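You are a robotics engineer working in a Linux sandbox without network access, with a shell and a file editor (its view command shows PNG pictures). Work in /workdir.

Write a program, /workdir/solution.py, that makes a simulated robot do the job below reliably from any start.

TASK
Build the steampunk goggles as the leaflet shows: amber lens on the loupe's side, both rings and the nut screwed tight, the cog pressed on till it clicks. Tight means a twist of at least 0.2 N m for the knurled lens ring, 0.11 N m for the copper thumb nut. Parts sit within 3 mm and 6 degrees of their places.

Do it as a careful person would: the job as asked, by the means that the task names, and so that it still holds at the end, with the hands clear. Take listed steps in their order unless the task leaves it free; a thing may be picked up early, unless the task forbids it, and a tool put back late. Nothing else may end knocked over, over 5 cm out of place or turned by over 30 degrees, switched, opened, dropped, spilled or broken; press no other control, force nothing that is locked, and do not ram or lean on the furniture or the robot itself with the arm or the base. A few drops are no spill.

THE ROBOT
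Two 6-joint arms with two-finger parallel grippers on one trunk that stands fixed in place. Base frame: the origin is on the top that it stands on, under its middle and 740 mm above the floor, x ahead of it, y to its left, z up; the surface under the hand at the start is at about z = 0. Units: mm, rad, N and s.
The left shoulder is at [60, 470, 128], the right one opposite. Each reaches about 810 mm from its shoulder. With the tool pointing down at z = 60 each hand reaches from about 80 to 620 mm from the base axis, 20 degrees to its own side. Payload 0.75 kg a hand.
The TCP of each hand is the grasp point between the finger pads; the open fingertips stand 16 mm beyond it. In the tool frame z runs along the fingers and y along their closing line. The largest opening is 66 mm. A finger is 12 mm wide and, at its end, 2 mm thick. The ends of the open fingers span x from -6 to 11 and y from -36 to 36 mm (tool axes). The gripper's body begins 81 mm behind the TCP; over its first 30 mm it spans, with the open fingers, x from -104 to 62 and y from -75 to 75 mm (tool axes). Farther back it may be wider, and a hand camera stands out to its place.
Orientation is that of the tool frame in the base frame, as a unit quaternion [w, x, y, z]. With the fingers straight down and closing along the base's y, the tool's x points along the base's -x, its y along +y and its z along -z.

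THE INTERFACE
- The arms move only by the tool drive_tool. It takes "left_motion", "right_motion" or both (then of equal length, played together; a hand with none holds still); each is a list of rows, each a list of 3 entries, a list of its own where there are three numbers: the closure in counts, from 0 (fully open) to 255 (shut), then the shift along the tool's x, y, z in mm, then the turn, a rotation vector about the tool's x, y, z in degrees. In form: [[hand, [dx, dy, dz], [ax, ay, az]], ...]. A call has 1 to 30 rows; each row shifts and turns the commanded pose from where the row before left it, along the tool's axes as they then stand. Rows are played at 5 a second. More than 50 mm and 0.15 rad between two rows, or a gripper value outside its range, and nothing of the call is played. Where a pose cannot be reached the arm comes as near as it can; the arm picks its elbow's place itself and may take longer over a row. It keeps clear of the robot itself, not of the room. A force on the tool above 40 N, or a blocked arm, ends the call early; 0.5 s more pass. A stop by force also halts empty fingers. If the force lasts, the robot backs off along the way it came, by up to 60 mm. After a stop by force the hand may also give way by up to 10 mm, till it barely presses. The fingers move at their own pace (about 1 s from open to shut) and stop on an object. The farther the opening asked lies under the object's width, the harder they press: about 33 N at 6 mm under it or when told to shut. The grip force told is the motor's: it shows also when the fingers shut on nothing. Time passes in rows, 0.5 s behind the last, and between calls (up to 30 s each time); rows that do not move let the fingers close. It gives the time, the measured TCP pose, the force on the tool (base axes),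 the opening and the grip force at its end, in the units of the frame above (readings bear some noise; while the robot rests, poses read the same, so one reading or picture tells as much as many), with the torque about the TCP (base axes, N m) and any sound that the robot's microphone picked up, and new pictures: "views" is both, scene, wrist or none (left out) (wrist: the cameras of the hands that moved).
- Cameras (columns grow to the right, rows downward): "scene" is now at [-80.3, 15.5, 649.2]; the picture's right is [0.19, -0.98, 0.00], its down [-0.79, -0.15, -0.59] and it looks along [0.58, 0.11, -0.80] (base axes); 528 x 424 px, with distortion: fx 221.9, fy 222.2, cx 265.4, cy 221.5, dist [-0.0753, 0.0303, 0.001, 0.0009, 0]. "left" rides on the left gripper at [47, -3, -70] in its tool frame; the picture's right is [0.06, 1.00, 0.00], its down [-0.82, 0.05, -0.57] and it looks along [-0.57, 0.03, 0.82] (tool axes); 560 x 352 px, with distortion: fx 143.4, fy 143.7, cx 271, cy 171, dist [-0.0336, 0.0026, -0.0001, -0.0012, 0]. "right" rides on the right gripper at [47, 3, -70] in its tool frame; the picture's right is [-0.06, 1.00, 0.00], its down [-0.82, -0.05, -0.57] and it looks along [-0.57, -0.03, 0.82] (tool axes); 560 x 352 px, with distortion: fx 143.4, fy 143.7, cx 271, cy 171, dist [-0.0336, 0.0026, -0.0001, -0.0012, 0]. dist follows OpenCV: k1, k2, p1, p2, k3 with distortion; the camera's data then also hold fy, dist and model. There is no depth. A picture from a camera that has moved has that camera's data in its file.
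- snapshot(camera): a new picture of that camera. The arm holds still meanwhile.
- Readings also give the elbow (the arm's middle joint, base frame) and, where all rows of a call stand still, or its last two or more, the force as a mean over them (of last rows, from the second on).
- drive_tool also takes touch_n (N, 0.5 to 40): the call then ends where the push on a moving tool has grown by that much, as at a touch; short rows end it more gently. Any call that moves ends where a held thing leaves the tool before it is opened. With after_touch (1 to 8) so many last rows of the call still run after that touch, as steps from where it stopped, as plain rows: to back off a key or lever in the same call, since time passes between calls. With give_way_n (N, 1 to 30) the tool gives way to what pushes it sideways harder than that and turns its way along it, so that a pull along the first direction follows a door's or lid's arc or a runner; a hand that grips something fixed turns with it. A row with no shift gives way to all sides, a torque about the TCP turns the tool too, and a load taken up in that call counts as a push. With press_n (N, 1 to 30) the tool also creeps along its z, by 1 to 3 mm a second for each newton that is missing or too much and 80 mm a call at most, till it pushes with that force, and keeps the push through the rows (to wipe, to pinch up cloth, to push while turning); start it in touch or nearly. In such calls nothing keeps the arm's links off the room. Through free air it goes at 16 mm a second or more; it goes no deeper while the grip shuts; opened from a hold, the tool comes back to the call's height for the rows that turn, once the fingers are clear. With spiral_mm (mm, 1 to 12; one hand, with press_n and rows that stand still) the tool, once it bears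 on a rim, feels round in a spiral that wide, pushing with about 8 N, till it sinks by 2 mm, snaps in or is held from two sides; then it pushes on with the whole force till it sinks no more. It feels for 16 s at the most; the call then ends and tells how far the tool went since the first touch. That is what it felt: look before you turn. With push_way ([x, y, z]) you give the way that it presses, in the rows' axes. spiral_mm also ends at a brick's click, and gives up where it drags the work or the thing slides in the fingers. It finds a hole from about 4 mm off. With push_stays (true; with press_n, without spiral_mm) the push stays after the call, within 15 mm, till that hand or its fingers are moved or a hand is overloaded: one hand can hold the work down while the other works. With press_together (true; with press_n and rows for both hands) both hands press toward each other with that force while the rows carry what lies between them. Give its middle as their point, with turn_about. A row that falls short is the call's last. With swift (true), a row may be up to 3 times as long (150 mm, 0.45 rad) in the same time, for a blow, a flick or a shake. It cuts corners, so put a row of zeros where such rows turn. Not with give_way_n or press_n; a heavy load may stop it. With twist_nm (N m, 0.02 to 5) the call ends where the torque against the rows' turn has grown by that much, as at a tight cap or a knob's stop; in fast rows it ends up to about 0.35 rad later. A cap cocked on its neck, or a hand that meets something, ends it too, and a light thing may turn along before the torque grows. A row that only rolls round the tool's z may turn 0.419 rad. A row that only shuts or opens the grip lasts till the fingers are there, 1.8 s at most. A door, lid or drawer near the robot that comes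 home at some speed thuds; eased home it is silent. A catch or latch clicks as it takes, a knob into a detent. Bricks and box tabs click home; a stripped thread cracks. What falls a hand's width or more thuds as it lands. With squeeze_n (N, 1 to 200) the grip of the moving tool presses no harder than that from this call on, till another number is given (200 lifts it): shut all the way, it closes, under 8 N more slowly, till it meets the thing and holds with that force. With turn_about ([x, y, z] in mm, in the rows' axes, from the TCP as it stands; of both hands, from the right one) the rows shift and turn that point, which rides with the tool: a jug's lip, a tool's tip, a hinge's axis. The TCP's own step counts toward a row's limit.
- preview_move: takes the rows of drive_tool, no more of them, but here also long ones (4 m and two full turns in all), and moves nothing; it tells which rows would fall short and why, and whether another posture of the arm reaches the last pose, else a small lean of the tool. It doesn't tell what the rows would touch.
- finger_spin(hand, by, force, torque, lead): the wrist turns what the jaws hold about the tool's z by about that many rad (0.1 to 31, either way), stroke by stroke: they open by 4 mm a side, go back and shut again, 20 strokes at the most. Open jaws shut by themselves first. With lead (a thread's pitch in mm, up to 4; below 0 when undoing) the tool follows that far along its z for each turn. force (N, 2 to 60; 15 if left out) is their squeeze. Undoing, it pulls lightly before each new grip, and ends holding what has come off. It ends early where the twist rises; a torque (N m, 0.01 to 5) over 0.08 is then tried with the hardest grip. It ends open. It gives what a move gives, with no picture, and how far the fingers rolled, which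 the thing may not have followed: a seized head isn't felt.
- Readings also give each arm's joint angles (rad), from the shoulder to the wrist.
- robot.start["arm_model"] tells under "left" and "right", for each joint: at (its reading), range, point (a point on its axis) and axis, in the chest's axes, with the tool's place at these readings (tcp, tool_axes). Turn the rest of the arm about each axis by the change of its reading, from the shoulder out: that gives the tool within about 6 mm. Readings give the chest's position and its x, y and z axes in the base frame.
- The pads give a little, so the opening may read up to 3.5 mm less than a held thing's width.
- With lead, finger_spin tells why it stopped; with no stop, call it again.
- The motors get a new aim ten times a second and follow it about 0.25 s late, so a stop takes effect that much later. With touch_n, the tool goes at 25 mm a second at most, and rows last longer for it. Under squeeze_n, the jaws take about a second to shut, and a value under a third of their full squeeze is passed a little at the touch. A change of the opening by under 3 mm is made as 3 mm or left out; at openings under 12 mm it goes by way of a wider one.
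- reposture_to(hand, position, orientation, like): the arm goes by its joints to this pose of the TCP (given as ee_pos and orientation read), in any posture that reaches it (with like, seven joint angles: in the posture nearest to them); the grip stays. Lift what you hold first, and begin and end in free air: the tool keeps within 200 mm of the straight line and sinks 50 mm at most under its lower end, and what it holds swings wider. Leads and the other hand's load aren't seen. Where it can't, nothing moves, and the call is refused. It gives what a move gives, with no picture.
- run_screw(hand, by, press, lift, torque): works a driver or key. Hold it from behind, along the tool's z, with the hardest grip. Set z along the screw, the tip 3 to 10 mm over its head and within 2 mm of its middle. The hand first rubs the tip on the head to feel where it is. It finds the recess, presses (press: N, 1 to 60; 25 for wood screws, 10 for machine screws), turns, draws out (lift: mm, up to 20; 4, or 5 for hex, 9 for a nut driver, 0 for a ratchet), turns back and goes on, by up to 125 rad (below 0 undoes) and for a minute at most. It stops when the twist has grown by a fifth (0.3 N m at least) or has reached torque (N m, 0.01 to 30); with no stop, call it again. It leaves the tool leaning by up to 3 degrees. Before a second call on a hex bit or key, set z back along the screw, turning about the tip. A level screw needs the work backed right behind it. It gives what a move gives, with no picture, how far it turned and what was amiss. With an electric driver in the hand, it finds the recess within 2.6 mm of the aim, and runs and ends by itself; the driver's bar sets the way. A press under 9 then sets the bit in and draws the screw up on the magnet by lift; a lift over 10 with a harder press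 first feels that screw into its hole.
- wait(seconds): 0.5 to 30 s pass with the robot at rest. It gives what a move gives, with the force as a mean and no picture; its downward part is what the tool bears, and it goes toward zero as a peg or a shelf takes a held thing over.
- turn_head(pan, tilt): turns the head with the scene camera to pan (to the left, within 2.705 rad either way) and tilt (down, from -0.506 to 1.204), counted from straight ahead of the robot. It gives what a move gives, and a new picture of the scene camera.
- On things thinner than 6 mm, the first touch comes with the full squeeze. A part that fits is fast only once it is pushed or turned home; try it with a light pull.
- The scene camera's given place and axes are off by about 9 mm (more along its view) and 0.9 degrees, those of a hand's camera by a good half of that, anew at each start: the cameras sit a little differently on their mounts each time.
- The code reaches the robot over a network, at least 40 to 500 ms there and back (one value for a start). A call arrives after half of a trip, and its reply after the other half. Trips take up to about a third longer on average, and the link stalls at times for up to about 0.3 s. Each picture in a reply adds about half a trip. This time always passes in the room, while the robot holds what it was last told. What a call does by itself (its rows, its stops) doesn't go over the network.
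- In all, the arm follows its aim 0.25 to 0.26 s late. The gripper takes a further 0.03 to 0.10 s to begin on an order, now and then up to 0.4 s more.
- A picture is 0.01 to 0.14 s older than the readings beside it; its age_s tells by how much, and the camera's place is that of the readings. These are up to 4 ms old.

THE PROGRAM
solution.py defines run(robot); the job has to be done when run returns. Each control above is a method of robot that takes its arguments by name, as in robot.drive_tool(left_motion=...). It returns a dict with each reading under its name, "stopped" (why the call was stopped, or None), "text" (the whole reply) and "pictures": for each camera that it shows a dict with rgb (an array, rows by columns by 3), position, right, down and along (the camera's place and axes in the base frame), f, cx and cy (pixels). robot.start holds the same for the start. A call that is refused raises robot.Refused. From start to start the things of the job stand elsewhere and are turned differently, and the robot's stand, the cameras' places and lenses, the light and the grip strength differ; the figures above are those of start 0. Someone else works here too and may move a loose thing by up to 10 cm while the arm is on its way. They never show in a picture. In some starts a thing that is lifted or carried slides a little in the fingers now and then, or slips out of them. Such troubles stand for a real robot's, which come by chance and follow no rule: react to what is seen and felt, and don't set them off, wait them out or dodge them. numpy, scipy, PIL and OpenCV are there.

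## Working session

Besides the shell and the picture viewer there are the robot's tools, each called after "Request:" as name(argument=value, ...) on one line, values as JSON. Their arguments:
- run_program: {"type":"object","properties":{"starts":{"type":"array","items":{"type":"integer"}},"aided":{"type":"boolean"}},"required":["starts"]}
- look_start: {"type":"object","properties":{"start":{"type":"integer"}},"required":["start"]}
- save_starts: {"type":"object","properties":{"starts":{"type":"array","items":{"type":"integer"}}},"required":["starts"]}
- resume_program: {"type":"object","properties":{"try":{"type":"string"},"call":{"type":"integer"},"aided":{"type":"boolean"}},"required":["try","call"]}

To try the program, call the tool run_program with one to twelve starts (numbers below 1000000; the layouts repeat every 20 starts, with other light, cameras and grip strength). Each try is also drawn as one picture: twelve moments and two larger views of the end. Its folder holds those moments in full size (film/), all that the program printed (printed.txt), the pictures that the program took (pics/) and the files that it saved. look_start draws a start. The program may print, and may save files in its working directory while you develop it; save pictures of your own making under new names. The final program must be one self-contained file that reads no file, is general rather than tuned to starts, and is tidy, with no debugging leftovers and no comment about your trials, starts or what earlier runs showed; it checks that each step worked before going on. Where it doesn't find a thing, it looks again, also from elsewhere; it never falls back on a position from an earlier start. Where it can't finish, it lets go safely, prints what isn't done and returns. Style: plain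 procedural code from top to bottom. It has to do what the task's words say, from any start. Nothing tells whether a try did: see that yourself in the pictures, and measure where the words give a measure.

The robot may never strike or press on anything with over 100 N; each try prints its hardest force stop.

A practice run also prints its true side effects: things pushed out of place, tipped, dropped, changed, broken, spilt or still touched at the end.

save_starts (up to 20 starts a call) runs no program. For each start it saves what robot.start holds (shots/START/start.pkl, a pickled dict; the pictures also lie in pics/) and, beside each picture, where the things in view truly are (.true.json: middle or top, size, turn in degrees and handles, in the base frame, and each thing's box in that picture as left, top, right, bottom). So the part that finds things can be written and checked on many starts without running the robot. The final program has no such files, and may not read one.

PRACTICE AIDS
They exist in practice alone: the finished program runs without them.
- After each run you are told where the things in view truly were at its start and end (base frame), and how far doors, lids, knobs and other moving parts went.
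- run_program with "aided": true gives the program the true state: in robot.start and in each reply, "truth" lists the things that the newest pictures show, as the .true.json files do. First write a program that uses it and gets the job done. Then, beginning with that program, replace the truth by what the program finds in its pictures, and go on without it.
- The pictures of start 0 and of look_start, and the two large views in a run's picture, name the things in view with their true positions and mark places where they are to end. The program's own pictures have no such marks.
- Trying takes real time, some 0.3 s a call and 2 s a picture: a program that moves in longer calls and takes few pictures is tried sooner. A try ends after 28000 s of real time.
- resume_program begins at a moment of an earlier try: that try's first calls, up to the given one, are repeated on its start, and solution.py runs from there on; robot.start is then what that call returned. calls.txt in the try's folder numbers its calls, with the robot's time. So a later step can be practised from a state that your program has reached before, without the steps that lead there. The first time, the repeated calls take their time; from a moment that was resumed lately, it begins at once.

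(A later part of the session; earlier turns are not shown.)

```bash
cd /workdir && cat src/a_head.py src/b_arm.py
```

```text
"""Builds the steampunk goggles: lenses, rings, spacer, loupe, thumb nut and cog, in the leaflet's order.

Lengths are in mm, angles in rad. A pose is a 4 x 4 matrix in the base frame. Each arm is first calibrated against
the board with its own camera; parts are located by fitting their outlines to the edges in the pictures.
"""
from itertools import product
from types import SimpleNamespace

import cv2
import numpy as np
from scipy.ndimage import gaussian_filter1d

HANDS = ("left", "right")
SIDE = {"left": 1.0, "right": -1.0}
UP = np.array([0.0, 0.0, 1.0])
inv, norm = np.linalg.inv, np.linalg.norm

S = SimpleNamespace()  # what is known of the robot and the table; filled by run()


class Trouble(Exception):
    """A step did not work."""


# ---------------------------------------------------------------- poses

def pose(rotation=np.eye(3), position=(0, 0, 0)):
    T = np.eye(4)
    T[:3, :3], T[:3, 3] = rotation, position
    return T


def shift(x=0.0, y=0.0, z=0.0):
    return pose(position=(x, y, z))


def turn(x=0.0, y=0.0, z=0.0):
    return pose(cv2.Rodrigues(np.array([x, y, z], float))[0])


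def twist(v):
    """Pose of six numbers: a shift and a rotation vector."""
    return shift(*v[:3]) @ turn(*v[3:6])


def rotvec(T):
    R = T[:3, :3]
    axis = np.array([R[2, 1] - R[1, 2], R[0, 2] - R[2, 0], R[1, 0] - R[0, 1]]) / 2
    sine, cosine = norm(axis), (np.trace(R) - 1) / 2
    if sine < 1e-6:
        return axis if cosine > 0 else cv2.Rodrigues(R.copy())[0].ravel()
    return axis * np.arctan2(sine, cosine) / sine


def untwist(T):
    return np.r_[T[:3, 3], rotvec(T)]


def apply(T, points):
    """Points under a pose, or under each of many."""
    moved_by = T[:3, 3] if T.ndim == 2 else T[:, None, :3, 3]
    return np.asarray(points, float) @ np.swapaxes(T[..., :3, :3], -1, -2) + moved_by


def heading(T):
    return np.arctan2(T[1, 0], T[0, 0])


def wrap(angle):
    return (angle + np.pi) % (2 * np.pi) - np.pi


def unit(v):
    return np.asarray(v, float) / max(norm(v), 1e-9)


def lean(T):
    """Angle of a pose's z axis from the vertical, up or down."""
    return np.arccos(min(abs(T[2, 2]), 1.0))


def hand_down(position, yaw=0.0):
    """Tool pose with the fingers straight down; at yaw 0 they close along y and the camera looks ahead."""
    return shift(*position) @ turn(z=yaw) @ pose(np.diag([-1.0, 1.0, -1.0]))


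def derivative(function, x, step=1e-5):
    here = function(x)
    return here, np.array([(function(x + d) - here) / step for d in np.eye(len(x)) * step]).T


# ---------------------------------------------------------------- the arms

JOINT_LOW = np.array([-3.0, -1.7, 0.62, -3.0, 0.25, -2.95])
JOINT_HIGH = np.array([1.31, 1.2, 2.9, 3.0, 2.1, 2.95])
# Spread of what is calibrated: joint offsets, the camera's mount, the arm's foot on the table.
CALIBRATION_SPREAD = np.array([.02, .015, .015, .04, .04, .04, 5, 5, 12, .006, .006, .006, 12, 12, 4, .006, .006, .02])
FINGERTIP = 16.0  # beyond the TCP
OPEN = 66.0
WRIST = np.array([False, False, False, True, True, False])
STICKING = np.array([0.002, 0.0012, 0.003, 0, 0, 0.005])  # smaller steps than these are not asked of the joints
# How far the command first has to lie beyond each joint to move it down or up against its friction and load.
FRICTION = np.array([[-.006, -.031, -.017, 0, 0, -.005], [.005, -.006, -.003, 0, 0, .002]])
STIFFNESS = np.array([43.0, 265.0, 227.0, 10.0, 37.0, 10.0])  # N m / rad


def forward(hand, q):
    """Pose of the TCP as the motors read it."""
    s = -SIDE[hand]
    c, n = np.cos(q * [s, 1, 1, s, 1, s]), np.sin(q * [s, 1, 1, s, 1, s])
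    about = [np.array([[c[j], 0, n[j]], [0, 1, 0], [-n[j], 0, c[j]]] if j in (1, 2, 4) else
                      [[c[j], -n[j], 0], [n[j], c[j], 0], [0, 0, 1]]) for j in range(6)]
    upper = about[0] @ about[1]
    fore = upper @ about[2]
    end = fore @ about[3] @ about[4] @ about[5]
    return pose(end, np.array([60, 470 * SIDE[hand], 128]) + upper @ [59.55, 0, 300] + fore[:, 2] * 300
                + end[:, 2] * 199.75)


def backward(hand, T, roll=0.0):
    """Joint angles (elbow up, last joint nearest to roll) for a read pose; a pose too far gives a stretched arm."""
    s = -SIDE[hand]
    wrist = T[:3, 3] - 199.75 * T[:3, 2] - [60, 470 * SIDE[hand], 128]
    upper, bend = np.hypot(59.55, 300), np.arctan2(59.55, 300)
    elbow = np.arccos(np.clip((wrist @ wrist - upper ** 2 - 300 ** 2) / (600 * upper), -1, 1))
    raised = np.arctan2(np.hypot(*wrist[:2]), wrist[2]) - np.arctan2(300 * np.sin(elbow), upper + 300 * np.cos(elbow))
    q = np.array([s * np.arctan2(wrist[1], wrist[0]), raised - bend, elbow + bend, 0, 0, 0])
    R = forward(hand, q)[:3, :3].T @ T[:3, :3]
    q[3:] = s * np.arctan2(R[1, 2], R[0, 2]), np.arccos(np.clip(R[2, 2], -1, 1)), s * np.arctan2(R[2, 1], -R[2, 0])
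    q[5] = roll + wrap(q[5] - roll)
    return q


def true_pose(hand, q, calibration=None):
    c = S.arm[hand].calibration if calibration is None else calibration
    return twist(c[12:]) @ forward(hand, q + c[:6])


def mount(hand, calibration=None):
    """Pose of the hand's camera in the tool frame."""
    c = S.arm[hand].calibration if calibration is None else calibration
    return nominal_mount(hand) @ twist(c[6:12])


def nominal_mount(hand):
    return turn(z=-0.06 * SIDE[hand]) @ shift(47.2, 0, -70.05) @ turn(y=-0.6124) @ turn(z=np.pi / 2)


def joints_for(hand, T, roll=0.0):
    """The joint readings at which the tool truly is at T."""
    c = S.arm[hand].calibration
    return backward(hand, inv(twist(c[12:])) @ T, roll) - c[:6]


def allowed(q, slack=0.0):
    return bool(np.all(q > JOINT_LOW - slack) and np.all(q < JOINT_HIGH + slack))


def reachable(hand, T):
    return allowed(joints_for(hand, T))


def joints(hand):
    w, x, y, z = unit(S.reply[hand + "_orientation"])
    half = np.arctan2(norm([x, y, z]), w)
    T = twist(np.r_[S.reply[hand + "_ee_pos"], unit([x, y, z]) * 2 * half])
    return backward(hand, T, S.reply[hand + "_joint angles"][6])


def tool(hand):
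    return true_pose(hand, joints(hand))


def opening(hand):
    return S.reply[hand + "_gripper_width"]


def roll_torque(hand):
    """Torque with which the hand turns clockwise about its own axis, the joint's friction included."""
    return -np.dot(S.reply[hand + "_ft_torque"], forward(hand, joints(hand))[:3, 2])


def call(name, **arguments):
    S.reply = getattr(S.robot, name)(**arguments)
    S.heard += " ".join(line for line in S.reply["text"].splitlines() if line.startswith("heard"))
    return S.reply


def rows_through(hand, path):
    """drive_tool rows that lead the commanded pose through a path of joint angles."""
    arm, rows = S.arm[hand], []
    for start, end in zip([arm.aim] + path, path):
        span = end - start
        longest = 20 if arm.holding else 38, 0.3 if norm(span[:5]) < 1e-9 else 0.125
        count, excess = 1, max(abs(span).max() / 0.3, 1.0)
        while excess >= 1:
            count = int(np.ceil(count * excess))
            poses = [forward(hand, start + span * k / count) for k in range(count + 1)]
            steps = np.array([untwist(inv(a) @ b) for a, b in zip(poses, poses[1:])])
            excess = (norm(steps.reshape(-1, 2, 3), axis=2) / longest).max() - 1e-6
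        rows += [[arm.closure, step[:3].tolist(), np.degrees(step[3:]).tolist()] for step in steps]
    return rows


def drive(hand, path):
    """Plays a path of joint angles. Returns why it ended early, or None."""
    arm, rows = S.arm[hand], rows_through(hand, path)
    for first in range(0, len(rows), 30):
        reply = call("drive_tool", **{hand + "_motion": rows[first:first + 30]})
        if reply["stopped"]:
            for each in HANDS:
                S.arm[each].aim, S.arm[each].adrift = joints(each), True
            return reply["stopped"]
        if "out of reach" in reply["text"]:
            anchor(hand)
            return "out of reach"
    arm.aim = path[-1]
    return None


def line_to(hand, target):
    """Joint path along which the TCP goes straight from the commanded pose to the target's joint angles."""
    start = S.arm[hand].aim
    a, b = forward(hand, start)[:3, 3], forward(hand, target)[:3, 3]
    count = int(max(1, np.ceil(norm(b - a) / 34)))
    path = []
    for t in np.arange(1, count) / count:
        between = start + t * (target - start)
        path.append(backward(hand, pose(forward(hand, between)[:3, :3], a + t * (b - a)), between[5]))
    return path + [target]


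def move(hand, T):
    """Goes straight to about T."""
    arm, before = S.arm[hand], joints(hand)
    target = joints_for(hand, T)
    early = drive(hand, line_to(hand, target + friction_lead(arm, np.sign(target - before))))
    if early:
        raise Trouble(f"the {hand} hand was held up: {early}")


def anchor(hand):
    """Makes the commanded pose known exactly, by giving it once in absolute terms."""
    arm = S.arm[hand]
    q = joints(hand) + friction_lead(arm, np.zeros(6))
    T = forward(hand, q)
    half = rotvec(T) / 2
    call("reposture_to", hand=hand, position=T[:3, 3].tolist(), like=np.insert(q, 2, 0).tolist(),
         orientation=[float(np.cos(norm(half)))] + (unit(half) * np.sin(norm(half))).tolist())
    arm.aim, arm.adrift = q, False


def friction_lead(arm, way):
    """How far the command has to lie beyond each joint to move it in the given direction, or to let it rest."""
    return np.where(way > 0, arm.lead[1], np.where(way < 0, arm.lead[0], arm.lead.mean(axis=0)))


def miss(hand, T):
    """Shift and turn, in the base frame, from the fingertips to where they would be with the tool at T."""
    here = tool(hand)
    return apply(T, [0, 0, FINGERTIP]) - apply(here, [0, 0, FINGERTIP]), rotvec(T @ inv(here))


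def steer(hand, T, push=0.0, free=True):
    """One servo step toward T, pushing down with some newtons.

    The stiff joints are led on by their friction, which is learnt in free air; the wrist makes up for what they
    are too sticky to do. A small roll and back keeps the robot from passing over a tiny step.
    """
    arm, before = S.arm[hand], joints(hand)
    target = joints_for(hand, T, before[5])
    way = np.sign(target - before) * (abs(target - before) > STICKING)
    if push:
        way[1] = 1
    expected = np.where((way != 0) | WRIST, target, before)
    tip, J = derivative(lambda q: apply(true_pose(hand, q), [0, 0, FINGERTIP]), expected)
    expected[WRIST] += np.linalg.lstsq(J[:, WRIST], apply(T, [0, 0, FINGERTIP]) - tip, rcond=None)[0]
    load = np.array([0, push, max(push - 3, 0), push, push, 0]) * -J[2] / 1000
    command = expected + friction_lead(arm, way * ~WRIST) + load / STIFFNESS
    early = drive(hand, [command + [0, 0, 0, 0, 0, 0.03 * SIDE[hand]], command, command])
    if free and not early:
        short = 0.4 * np.clip(expected - joints(hand), -0.008, 0.008)
        arm.lead = FRICTION + np.clip(arm.lead - FRICTION + [(way < 0) | WRIST, (way > 0) | WRIST] * short, -0.016, 0.016)
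        arm.lead[1] = np.maximum(arm.lead[1], arm.lead[0])
    return early


def settle(hand, T, across=1.0, up=1.5, tries=10):
    """Brings the tool to T in free air. Tells whether it got within the tolerances."""
    if norm(miss(hand, T)[0]) > 12 or norm(miss(hand, T)[1]) > 0.1:
        move(hand, T)
    for _ in range(tries):
        gap, angle = miss(hand, T)
        if norm(gap[:2]) < across and abs(gap[2]) < up and norm(angle) < 0.025:
            return True
        early = steer(hand, T)
        if early:
            raise Trouble(f"the {hand} hand was held up: {early}")
    return False


def lower(hand, T, limit):
    """Goes straight down to T step by step, pushing with up to limit N where it is held up. Gives the height left."""
    push = 0.0
    left = depth = -miss(hand, T)[0][2]
    for _ in range(80):
        if left < 0.4 or push > limit:
            break
        step = np.clip(0.5 * min(depth - left - 2, left - 2), 1.5, 6) if push < 1.5 else 1.5
        if steer(hand, shift(z=max(left - step, 0)) @ T, push, free=False):
            break
        sunk = left + miss(hand, T)[0][2]
        left -= sunk
        push = push + 1 + 0.3 * push if sunk < 0.35 else max(push - 0.7 * sunk, 0)
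    return left


def grip(hand, width):
    """Sets the opening while the arm stands still."""
    S.arm[hand].closure = int(np.clip(round(255 * (1 - width / OPEN)), 0, 255))
    drive(hand, [S.arm[hand].aim] * 2)
```

```bash
cd /workdir && cat src/h_handle.py
```

```text
# ---------------------------------------------------------------- taking and placing

def travel(hand, T):
    """Goes to T over whatever is in the way."""
    arm, here, other = S.arm[hand], tool(hand), HANDS[hand == "left"]
    if abs(tool(other)[1, 3]) < 400 and not S.arm[other].pressing:
        park(other)
    carried = extent(arm.holding, arm.held) if arm.holding else np.zeros((0, 3))
    points = np.vstack([carried, finger_points(opening(hand)), BODY])
    height = travel_height(here[:3, 3], T[:3, 3], np.vstack([points @ here[:3, :3].T, points @ T[:3, :3].T]))
    start, end = (shift(z=max(height - P[2, 3], 0)) @ P for P in (here, T))
    if here[2, 3] < height - 3:
        move(hand, start)
    if arm.adrift:
        anchor(hand)
    if not route(hand, start, end, carried): say('NOROUTE', start[:3, 3], end[:3, 3], bool(route(hand, start, end, carried, -10)))  # DEBUG
    way = route(hand, start, end, carried) or route(hand, start, end, carried, -10)
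    if way is None:
        raise Trouble(f"the {hand} hand has no clear way")
    for through in way:
        move(hand, through)
    if T[2, 3] < height - 3:
        move(hand, T)


def look(hand):
    """A picture from where the empty hand is, which also keeps the arm's calibration fresh."""
    view = snapshot(hand)
    sight(view)
    return view


def aside(hand, T):
    """A pose near T from which the camera sees past the fingers, or else T."""
    things = obstacles(S.arm[hand].holding)
    for x, y in ((-38, 0), (-25, 25), (-25, -25), (0, 35), (0, -35), (25, 0)):
        if strain(hand, T @ shift(x, y), opening(hand), things) < np.inf:
            return T @ shift(x, y)
    return T


def still_held(hand):
    return opening(hand) > 2 * S.arm[hand].holding.radius - 5


def check_held(hand):
    if not still_held(hand):
        raise Trouble(f"the {S.arm[hand].holding.name} has slipped out of the fingers")


def see_held(hand, view):
    """Measures whether the part has slid down in the fingers, and masks it in the picture.

    The shiny cog shows too little of its outline for that.
    """
    check_held(hand)
    arm = S.arm[hand]
    part, camera, pads = arm.holding, inv(mount(hand)), shift(2, 0, FINGERTIP - BITE)
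    down = unit(-view.tool[2, :3] * [1, 0, 1])
    doubt = np.diag(np.square([0.6, 0.3, 0.4, 0.01, 0.08 if part is S.frame else 0.01, 0.05]))

    def slid(length, x):
        return shift(*down * length) @ pads @ twist(x) @ inv(pads) @ arm.gripped
    best, out = 0.2, []  # DEBUGVAR
    for length in () if part.kind == "cog" else (0, 3, 4.5, 6):
        found = locate([view], part.shape, lambda x: [camera @ slid(length, x)], doubt, 60, 1)
        out.append(f"{found.quality:.2f}/{found.surprise:.0f}")  # DEBUG
        if found.surprise < 20 and found.quality * (0.75 if length else 1) > best:
            best, arm.held = found.quality * (0.75 if length else 1), slid(length, found.x)
    say(' held', part.name, untwist(inv(pads) @ arm.held @ inv(arm.gripped) @ pads) * DEG, *out)  # DEBUG
    if norm((arm.held - arm.gripped)[:3, 3]) > 2.5:
        arm.gripped = arm.held
    pixels = project(view, apply(camera @ arm.held, part.shape.edges[:, :3]))
    cover(view, cv2.convexHull(pixels.clip(-2000, 2000).astype(np.float32))[:, 0], 3)


def see_frame(hand, hidden_by_hand=False):
    """Measures the frame's pose anew, and that of a part in the hand."""
    view = snapshot(hand)
    if S.arm[hand].holding:
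        see_held(hand, view)
    expected = shift(*S.frame.pose[:2, 3], ground(S.frame.pose[:3, 3])) @ turn(z=heading(S.frame.pose))
    best, least = S.frame.pose if hidden_by_hand else None, 0.22
    for scale in (0.6, 2) if hidden_by_hand else (0.6, 2, 5):
        T, quality = refit(S.frame.shape, expected, [view], spread(1.2 * scale, 0.8, 0.005, 0.014 * scale))
        say(' frame', scale, untwist(inv(expected) @ T) * DEG, round(quality, 2))  # DEBUG
        if quality > least:
            best, least = T, quality + 0.06
        if quality > 0.48:
            break
    if best is None:
        raise Trouble("the frame is not where it was")
    S.frame.pose = best
    return view


def approach(way):
    """Brings the open hand over a part and measures its pose from there. Tells whether it lies as was thought."""
    part, hand = way.part, way.hand
    S.tag = part.name + ' take'  # DEBUG
    above = part.pose @ way.hold @ shift(z=-(part.height - part.hold + BITE + 12))
    grip(hand, wide(part))
    travel(hand, aside(hand, shift(z=10) @ above))
    views = [look(hand)]
    settle(hand, above, 2.0, 2.0, 3)
    views.append(look(hand))
    update_view(views[0])
    doubt = spread(3, 0.8, 0.02, 0.05) if tilt(part.pose) < 0.03 else spread(2.5, 2, 0.07, 0.05)
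    T, quality = refit(part.shape, part.pose, views, doubt, 300, 4)
    say(part.name, 'seen', untwist(inv(part.pose) @ T) * DEG, round(quality, 2))  # DEBUG
    if part.kind in ("spacer", "nut", "cog") and not part.fallen:
        other, merit = examine(part, shift(*apply(T, [0, 0, part.height / 2])[:2]), views)
        if merit > max(quality + 0.05, 0.4) and abs(tilt(other) - tilt(T)) > 0.4:
            say(' POSTURE', round(np.degrees(tilt(other))), round(merit, 2))  # DEBUG
            part.pose = levelled(part, other)
            return False
    if quality < (0.24 if part is S.frame else 0.27):
        raise Trouble(f"the {part.name} is not where it was")
    part.pose = levelled(part, T) if tilt(T) > TOPPLED else T
    return True


def take(way):
    """Picks up the part under the hand."""
    part, hand, hold, arm = way.part, way.hand, way.hold, S.arm[way.hand]
    settle(hand, part.pose @ hold @ shift(z=-(part.height - part.hold + BITE + 4)), 1.0)
    settle(hand, part.pose @ hold, 1.0, 0.8)
    if norm(miss(hand, part.pose @ hold)[0]) > 3.5:
        raise Trouble(f"the fingers do not get round the {part.name}")
    gripped = inv(tool(hand)) @ part.pose
    arm.held = arm.gripped = shift(y=-apply(gripped @ hold, [2, 0, FINGERTIP - BITE])[1]) @ gripped
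    grip(hand, 0)
    say(' gripped', miss(hand, part.pose @ hold)[0], state(hand))  # DEBUG
    if not -2 < opening(hand) + 1.3 - 2 * part.radius < (6 if part is S.frame else 1.6):
        raise Trouble(f"the fingers missed the {part.name}")
    arm.holding = part
    move(hand, shift(z=16) @ tool(hand))
    see_held(hand, snapshot(hand))


def holding_at(hand, target):
    """Tool pose that brings the held part to a target."""
    return target @ inv(S.arm[hand].held)


def loosen(hand, width):
    """Takes the load off the hand and opens its fingers."""
    steer(hand, tool(hand), free=False)
    S.arm[hand].holding = None
    grip(hand, min(width, OPEN))


def let_go(hand, width):
    loosen(hand, width)
    T = tool(hand)
    settle(hand, T @ shift(z=-10), 2.0, 3.0, 2)
    move(hand, shift(z=14) @ T @ shift(z=-14))


def lift_off(hand):
    """Raises fingertips that press on something."""
    steer(hand, tool(hand), free=False)
    move(hand, shift(z=40) @ tool(hand))


def set_down(hand, target):
    """Puts the held part down on the board or the table."""
    part = S.arm[hand].holding
    S.tag = part.name + ' down'  # DEBUG
    travel(hand, shift(z=14) @ holding_at(hand, target))
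    see_held(hand, snapshot(hand))
    settle(hand, shift(z=5) @ holding_at(hand, target), 1.5, 2.0, 5)
    left = lower(hand, shift(z=-3) @ holding_at(hand, target), 2) - 3
    say(' set down', round(left, 1), state(hand))  # DEBUG
    check_held(hand)
    if part is S.frame and left > 3.5 and target is not part.pose:
        raise Trouble("something lies where the frame was to go")
    part.pose = levelled(part, tool(hand) @ S.arm[hand].held)
    let_go(hand, wide(part))
    if part is S.frame:
        see_frame(hand)


def put_on(hand, seat):
    """Lowers the held part onto its seat on the frame, feeling round it where it stays on the rim."""
    part = S.arm[hand].holding
    S.tag = part.name + ' put'  # DEBUG

    def at(height, offset=(0, 0)):
        return shift(*offset, height) @ holding_at(hand, S.frame.pose @ seat)
    clear = max(part.entry + 14, POST_TOP + 12 - seat[2, 3])
    for offset in ((0, 0), (0, 0), (1.3, 0), (-1.3, 0), (0, 1.3), (0, -1.3)):
        travel(hand, aside(hand, at(clear)))
        see_frame(hand)
        move(hand, at(clear))
        settle(hand, at(part.entry + 8), 1.5)
        see_frame(hand, hidden_by_hand=True)
        settle(hand, at(part.entry + 3, offset), 0.6, 1.0, 12)
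        say(' hover', miss(hand, at(part.entry + 3, offset))[0])  # DEBUG
        left = lower(hand, at(part.rest - 1.5, offset), 4) - 1.5
        say(' lowered', round(left, 1), miss(hand, at(part.rest, offset))[0], state(hand))  # DEBUG
        check_held(hand)
        if left < min(0.63 * (part.entry - part.rest), 6):
            return
        settle(hand, at(part.entry + 7), 1.5, 1.5, 4)
    raise Trouble(f"the {part.name} does not go onto its seat")


def press(hand):
    """Pushes the cog onto its peg, harder and harder, till it clicks."""
    T, out = tool(hand), []  # DEBUGVAR
    for push in range(7, 30, 3):
        clicked = "snap" in S.heard or "click" in S.heard
        if steer(hand, shift(z=tool(hand)[2, 3] - T[2, 3]) @ T, push, free=False) or clicked:
            break
        out.append(f"{push}:{S.reply[hand + '_ft_force'][2]}/{tool(hand)[2, 3] - T[2, 3]:.1f}" + ''.join(extra(S.reply)))  # DEBUG
    say(' press', *out)  # DEBUG
    if "snap" not in S.heard and "click" not in S.heard:
        raise Trouble("the cog does not click onto its peg")


def check_seated(hand, part):
    """Makes sure in a picture that a part has stayed where it was put on the frame."""
    view, expected = see_frame(hand), part.fitted
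    T, quality = refit(part.shape, S.frame.pose @ expected, [view], spread(1.5, 1, 0.04, 0.04))
    off = untwist(inv(S.frame.pose @ expected) @ T)
    say(' seated', part.name, off * DEG, round(quality, 2))  # DEBUG
    if quality < 0.15 or norm(off[:2]) > 4:
        mark_fitted(part, None)
        raise Trouble(f"the {part.name} has not stayed on its seat")


def carry(way):
    """Takes a part and brings it to its seat, or to a place on the way there."""
    part, hand = way.part, way.hand
    say('PLAN', part.name, hand, round(way.cost, 1), 'seat' if way.seat is not None else way.target[:3, 3], round(lean(way.target @ way.hold), 2))  # DEBUG
    if not approach(way):
        return
    take(way)
    S.begun |= part is S.frame or way.seat is not None
    if way.seat is None:
        set_down(hand, way.target)
        part.fallen = False
        return
    S.heard = ""
    put_on(hand, way.seat)
    if part.kind == "cog":
        press(hand)
    mark_fitted(part, shift(z=0 if part.kind == "cog" else part.rest) @ way.seat)
    let_go(hand, 2 * part.radius + 8)
    check_seated(hand, part)


def drag(way):
    """Draws a part along under the shut fingertips."""
    hand = way.hand
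    S.tag = way.part.name + ' drag'  # DEBUG
    say('DRAG', way.part.name, hand, round(way.cost, 1), way.start[:3, 3], way.target[:3, 3], round(lean(way.start), 2))  # DEBUG
    grip(hand, 0)
    travel(hand, shift(z=20) @ way.start)
    settle(hand, shift(z=10) @ way.start, 1.5)
    snapshot(hand)  # DEBUG
    left = lower(hand, shift(z=-14) @ way.start, 3)  # DEBUGVAR
    say(' pressed', round(left - 14, 1), state(hand))  # DEBUG
    snapshot(hand)  # DEBUG
    for share in np.linspace(0.1, 1, 10):
        T = shift(*share * (way.target - way.start)[:3, 3]) @ way.start
        if steer(hand, shift(z=tool(hand)[2, 3] - T[2, 3]) @ T, 3, free=False):
            break
        say('  drag', miss(hand, T)[0], state(hand))  # DEBUG
    snapshot(hand)  # DEBUG
    lift_off(hand)
    S.sure = False


# ---------------------------------------------------------------- screwing

# Turn that runs freely for sure; step then, step after it, step once the twist rises (rad); growth of the twist that
# is tight at once, and that is tight when it is measured six times out of ten (N m).
THREADS = {"ring": (6.0, 0.8, 0.25, 0.08, 0.36, 0.22), "nut": (33.0, 1.3, 0.3, 0.1, 0.26, 0.1)}


def hold_frame(hand):
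    S.tag = 'hold'  # DEBUG
    T = on_strap(S.frame.pose, hand)[1]
    grip(hand, 0)
    travel(hand, shift(z=30) @ T)
    settle(hand, shift(z=8) @ T, 1.5)
    S.arm[hand].pressing = True
    left = lower(hand, shift(z=-5) @ T, 10)
    say('hold', round(left, 1), joints(hand), state(hand))  # DEBUG
    if left > 14:
        raise Trouble("something is in the way of holding the frame down")


def release_frame(hand):
    S.arm[hand].pressing = False
    lift_off(hand)
    park(hand)


def round_part(part, height, spin):
    """Tool pose round a part on the frame, at a height over the hold."""
    return S.frame.pose @ shift(*part.fitted[:3, 3]) @ grasp([0, 0, part.hold + height], spin, pad=0)


def grip_round(hand, part, spin):
    """Shuts the fingers on a ring or the nut on the frame."""
    settle(hand, round_part(part, 0, spin), 0.8, 0.8, 6)
    grip(hand, 0)
    say(' regrip', miss(hand, round_part(part, 0, spin))[0], state(hand))  # DEBUG
    if opening(hand) < 2 * part.radius - 7:
        mark_fitted(part, None)
    if abs(opening(hand) + 1.3 - 2 * part.radius) > 3:
        raise Trouble(f"the fingers missed the {part.name}")


def twist_to(hand, part, spin, push):
    """Turns the gripped ring or nut, bearing down on it as long as the fingers have not slid down its side."""
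    T = round_part(part, 0, spin)
    sunk = T[2, 3] - tool(hand)[2, 3]
    early = steer(hand, shift(z=-sunk) @ T, push * (sunk < 1 + part.pitch), free=False)
    if early:
        raise Trouble(f"the {hand} hand was held up on the {part.name}: {early}")


def growth(part):
    """How far each twist that was measured on a ring or the nut lies above that of its free run."""
    twists = np.array(part.twists)
    return twists - np.percentile(twists, 40) if len(twists) > 4 else np.zeros(len(twists))


def note_turn(part):
    sunk = part.rest if part.fast else min(part.turned * part.pitch / (2 * np.pi), part.rest)
    mark_fitted(part, shift(z=part.rest - sunk) @ part.seat)


def stroke(hand, part, spin, last):
    """Grips a ring or the nut and turns it clockwise till the last spin, till it is tight or till the fingers roll off."""
    free_run, long, short, careful, tight, lasting = THREADS[part.kind]
    grip_round(hand, part, spin)
    width, rolled, out = opening(hand), False, []  # DEBUGVAR
    while spin > last + 0.05 and not part.fast and not rolled:
        step = careful if (growth(part)[-2:] > 0.075).any() else long if part.turned + long <= free_run + 0.5 else short
        step = min(step, spin - last)
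        spin, part.turned = spin - step, part.turned + step
        twist_to(hand, part, spin, 3)
        part.twists.append(roll_torque(hand))
        rolled = opening(hand) < width - 1.2 or norm(miss(hand, round_part(part, 0, spin))[0][:2]) > 4
        part.slips += rolled and part.turned > free_run and growth(part)[-4:].max() > 0.075
        part.fast = growth(part)[-1] > tight or (growth(part)[-10:] > lasting).sum() >= 6 or part.slips >= 2
        out.append(f"{part.turned:.1f}:{part.twists[-1]:.2f}" + ''.join(extra(S.reply)))  # DEBUG
    say(' stroke', ' '.join(out), miss(hand, round_part(part, 0, spin))[0], 'ROLLED' if rolled else '', opening(hand))  # DEBUG
    note_turn(part)


def middle_spin(hand, part):
    """The spin round a part on the frame at which the wrist can turn equally far both ways."""
    return -SIDE[hand] * joints_for(hand, round_part(part, 0, 0))[5]


def ease(hand, part, angle):
    """Turns a ring or the nut back by an angle."""
    S.tag = part.name + ' ease'  # DEBUG
    say('EASE', part.name, angle)  # DEBUG
    spin = middle_spin(hand, part) - angle / 2
    grip(hand, wide(part))
    travel(hand, round_part(part, part.height + 6, spin))
    see_frame(hand)
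    settle(hand, round_part(part, part.height, spin), 1.0, 2.0)
    grip_round(hand, part, spin)
    part.fast, part.turned, part.slips, part.eased = False, max(part.turned - angle, 0), 0, part.eased + 1
    part.twists = [value for value, grown in zip(part.twists, growth(part)) if grown < 0.06]
    for back in np.linspace(0, angle, 7)[1:]:
        twist_to(hand, part, spin + back, 0)
        say('  back', round(back, 2), round(roll_torque(hand), 2))  # DEBUG
    note_turn(part)
    let_go(hand, 2 * part.radius + 5)


def screw(hand, part):
    """Turns a ring or the nut, stroke by stroke, till it is tight."""
    S.tag = part.name + ' screw'  # DEBUG
    middle, things = middle_spin(hand, part), obstacles()
    first = min(middle + np.arange(2.75, 1.5, -0.2),
                key=lambda spin: strain(hand, round_part(part, 0, spin), wide(part), things) - spin)
    grip(hand, wide(part))
    travel(hand, round_part(part, part.height + 6, first))
    for count in range(16):
        see_frame(hand)
        if part.kind == "ring" or count == 0:
            settle(hand, round_part(part, part.height, first), 1.0, 2.0)
        stroke(hand, part, first, middle - 2.75)
        if part.kind == "ring" or part.fast:
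            let_go(hand, 2 * part.radius + 5)
        else:
            loosen(hand, wide(part))
        if part.fast:
            return
        grip(hand, wide(part))
        drive(hand, [np.r_[S.arm[hand].aim[:5], joints_for(hand, round_part(part, 0, first))[5]]])
    raise Trouble(f"the {part.name} does not get tight")


def fasten(part):
    """Screws a ring or the nut tight while the other hand holds the frame down; backs it off once if it binds early."""
    hand, helper = hands_for(part)
    hold_frame(helper)
    screw(hand, part)
    if part.turned < THREADS[part.kind][0] and not part.eased:
        ease(hand, part, min(part.turned + 0.7, 4.5))
        screw(hand, part)
    release_frame(helper)
    check_seated(hand, part)


# ---------------------------------------------------------------- the loupe's swing

def swung(swing):
    """The loupe's pose on the frame when it is swung by an angle from over the middle of the amber lens."""
    return S.parts["loupe"].seat @ turn(z=swing - LOUPE_LEAD)


def swing_of(point):
    return np.arctan2(*apply(inv(S.frame.pose @ swung(0)), point)[1::-1])


def at_glass(height, swing, spin):
    return S.frame.pose @ swung(swing) @ grasp([LOUPE_LENGTH, 0, 6 + height], spin, pad=2.5)


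def see_loupe(hand, spin):
    """How far the loupe is swung."""
    loupe = S.parts["loupe"]
    S.tag = 'loupe centre'  # DEBUG
    grip(hand, 50)
    travel(hand, at_glass(22, 0, spin))
    view = see_frame(hand)
    T, quality = refit(loupe.shape, S.frame.pose @ loupe.fitted, [view], spread(0.5, 0.8, 0.01, 0.15), 400)
    swing = swing_of(apply(T, [LOUPE_LENGTH, 0, 0]))
    say(' loupe', round(np.degrees(swing), 1), untwist(inv(S.frame.pose @ swung(0)) @ T) * DEG, round(quality, 2))  # DEBUG
    if quality < 0.25:
        raise Trouble("the loupe is not seen over the amber lens")
    mark_fitted(loupe, swung(swing))
    return swing


def swing_loupe(hand, spin):
    """Takes the loose loupe by its glass and swings it over the amber lens."""
    swing, aim = see_loupe(hand, spin), 0.0
    grip(hand, 44)
    settle(hand, at_glass(10, swing, spin), 1.0, 2.0)
    settle(hand, at_glass(0, swing, spin), 0.8, 0.8, 6)
    grip(hand, 0)
    for _ in range(8):
        steer(hand, at_glass(0, aim, spin), free=False)
        left = swing_of(apply(tool(hand), [2.5, 0, FINGERTIP]))
        say('  swing', round(np.degrees(aim), 1), round(np.degrees(left), 1), state(hand))  # DEBUG
        if abs(left) < 0.012:
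            break
        aim -= np.clip(0.7 * left, -0.03, 0.03)
    mark_fitted(S.parts["loupe"], swung(0))
    let_go(hand, 44)


def centre(loupe):
    """Checks that the clamped loupe's glass is over the amber lens; if not, eases the nut and swings it there."""
    (hand, helper), nut = hands_for(loupe), S.parts["nut"]
    spin = min((0, np.pi), key=lambda way: strain(hand, at_glass(0, 0, way), 46, obstacles()))
    loupe.fast = abs(see_loupe(hand, spin)) < min(0.045 + 0.012 * nut.eased, 0.085)
    if not loupe.fast:
        hold_frame(helper)
        ease(hand, nut, 1.5)
        swing_loupe(hand, spin)
        screw(hand, nut)
        release_frame(helper)
```

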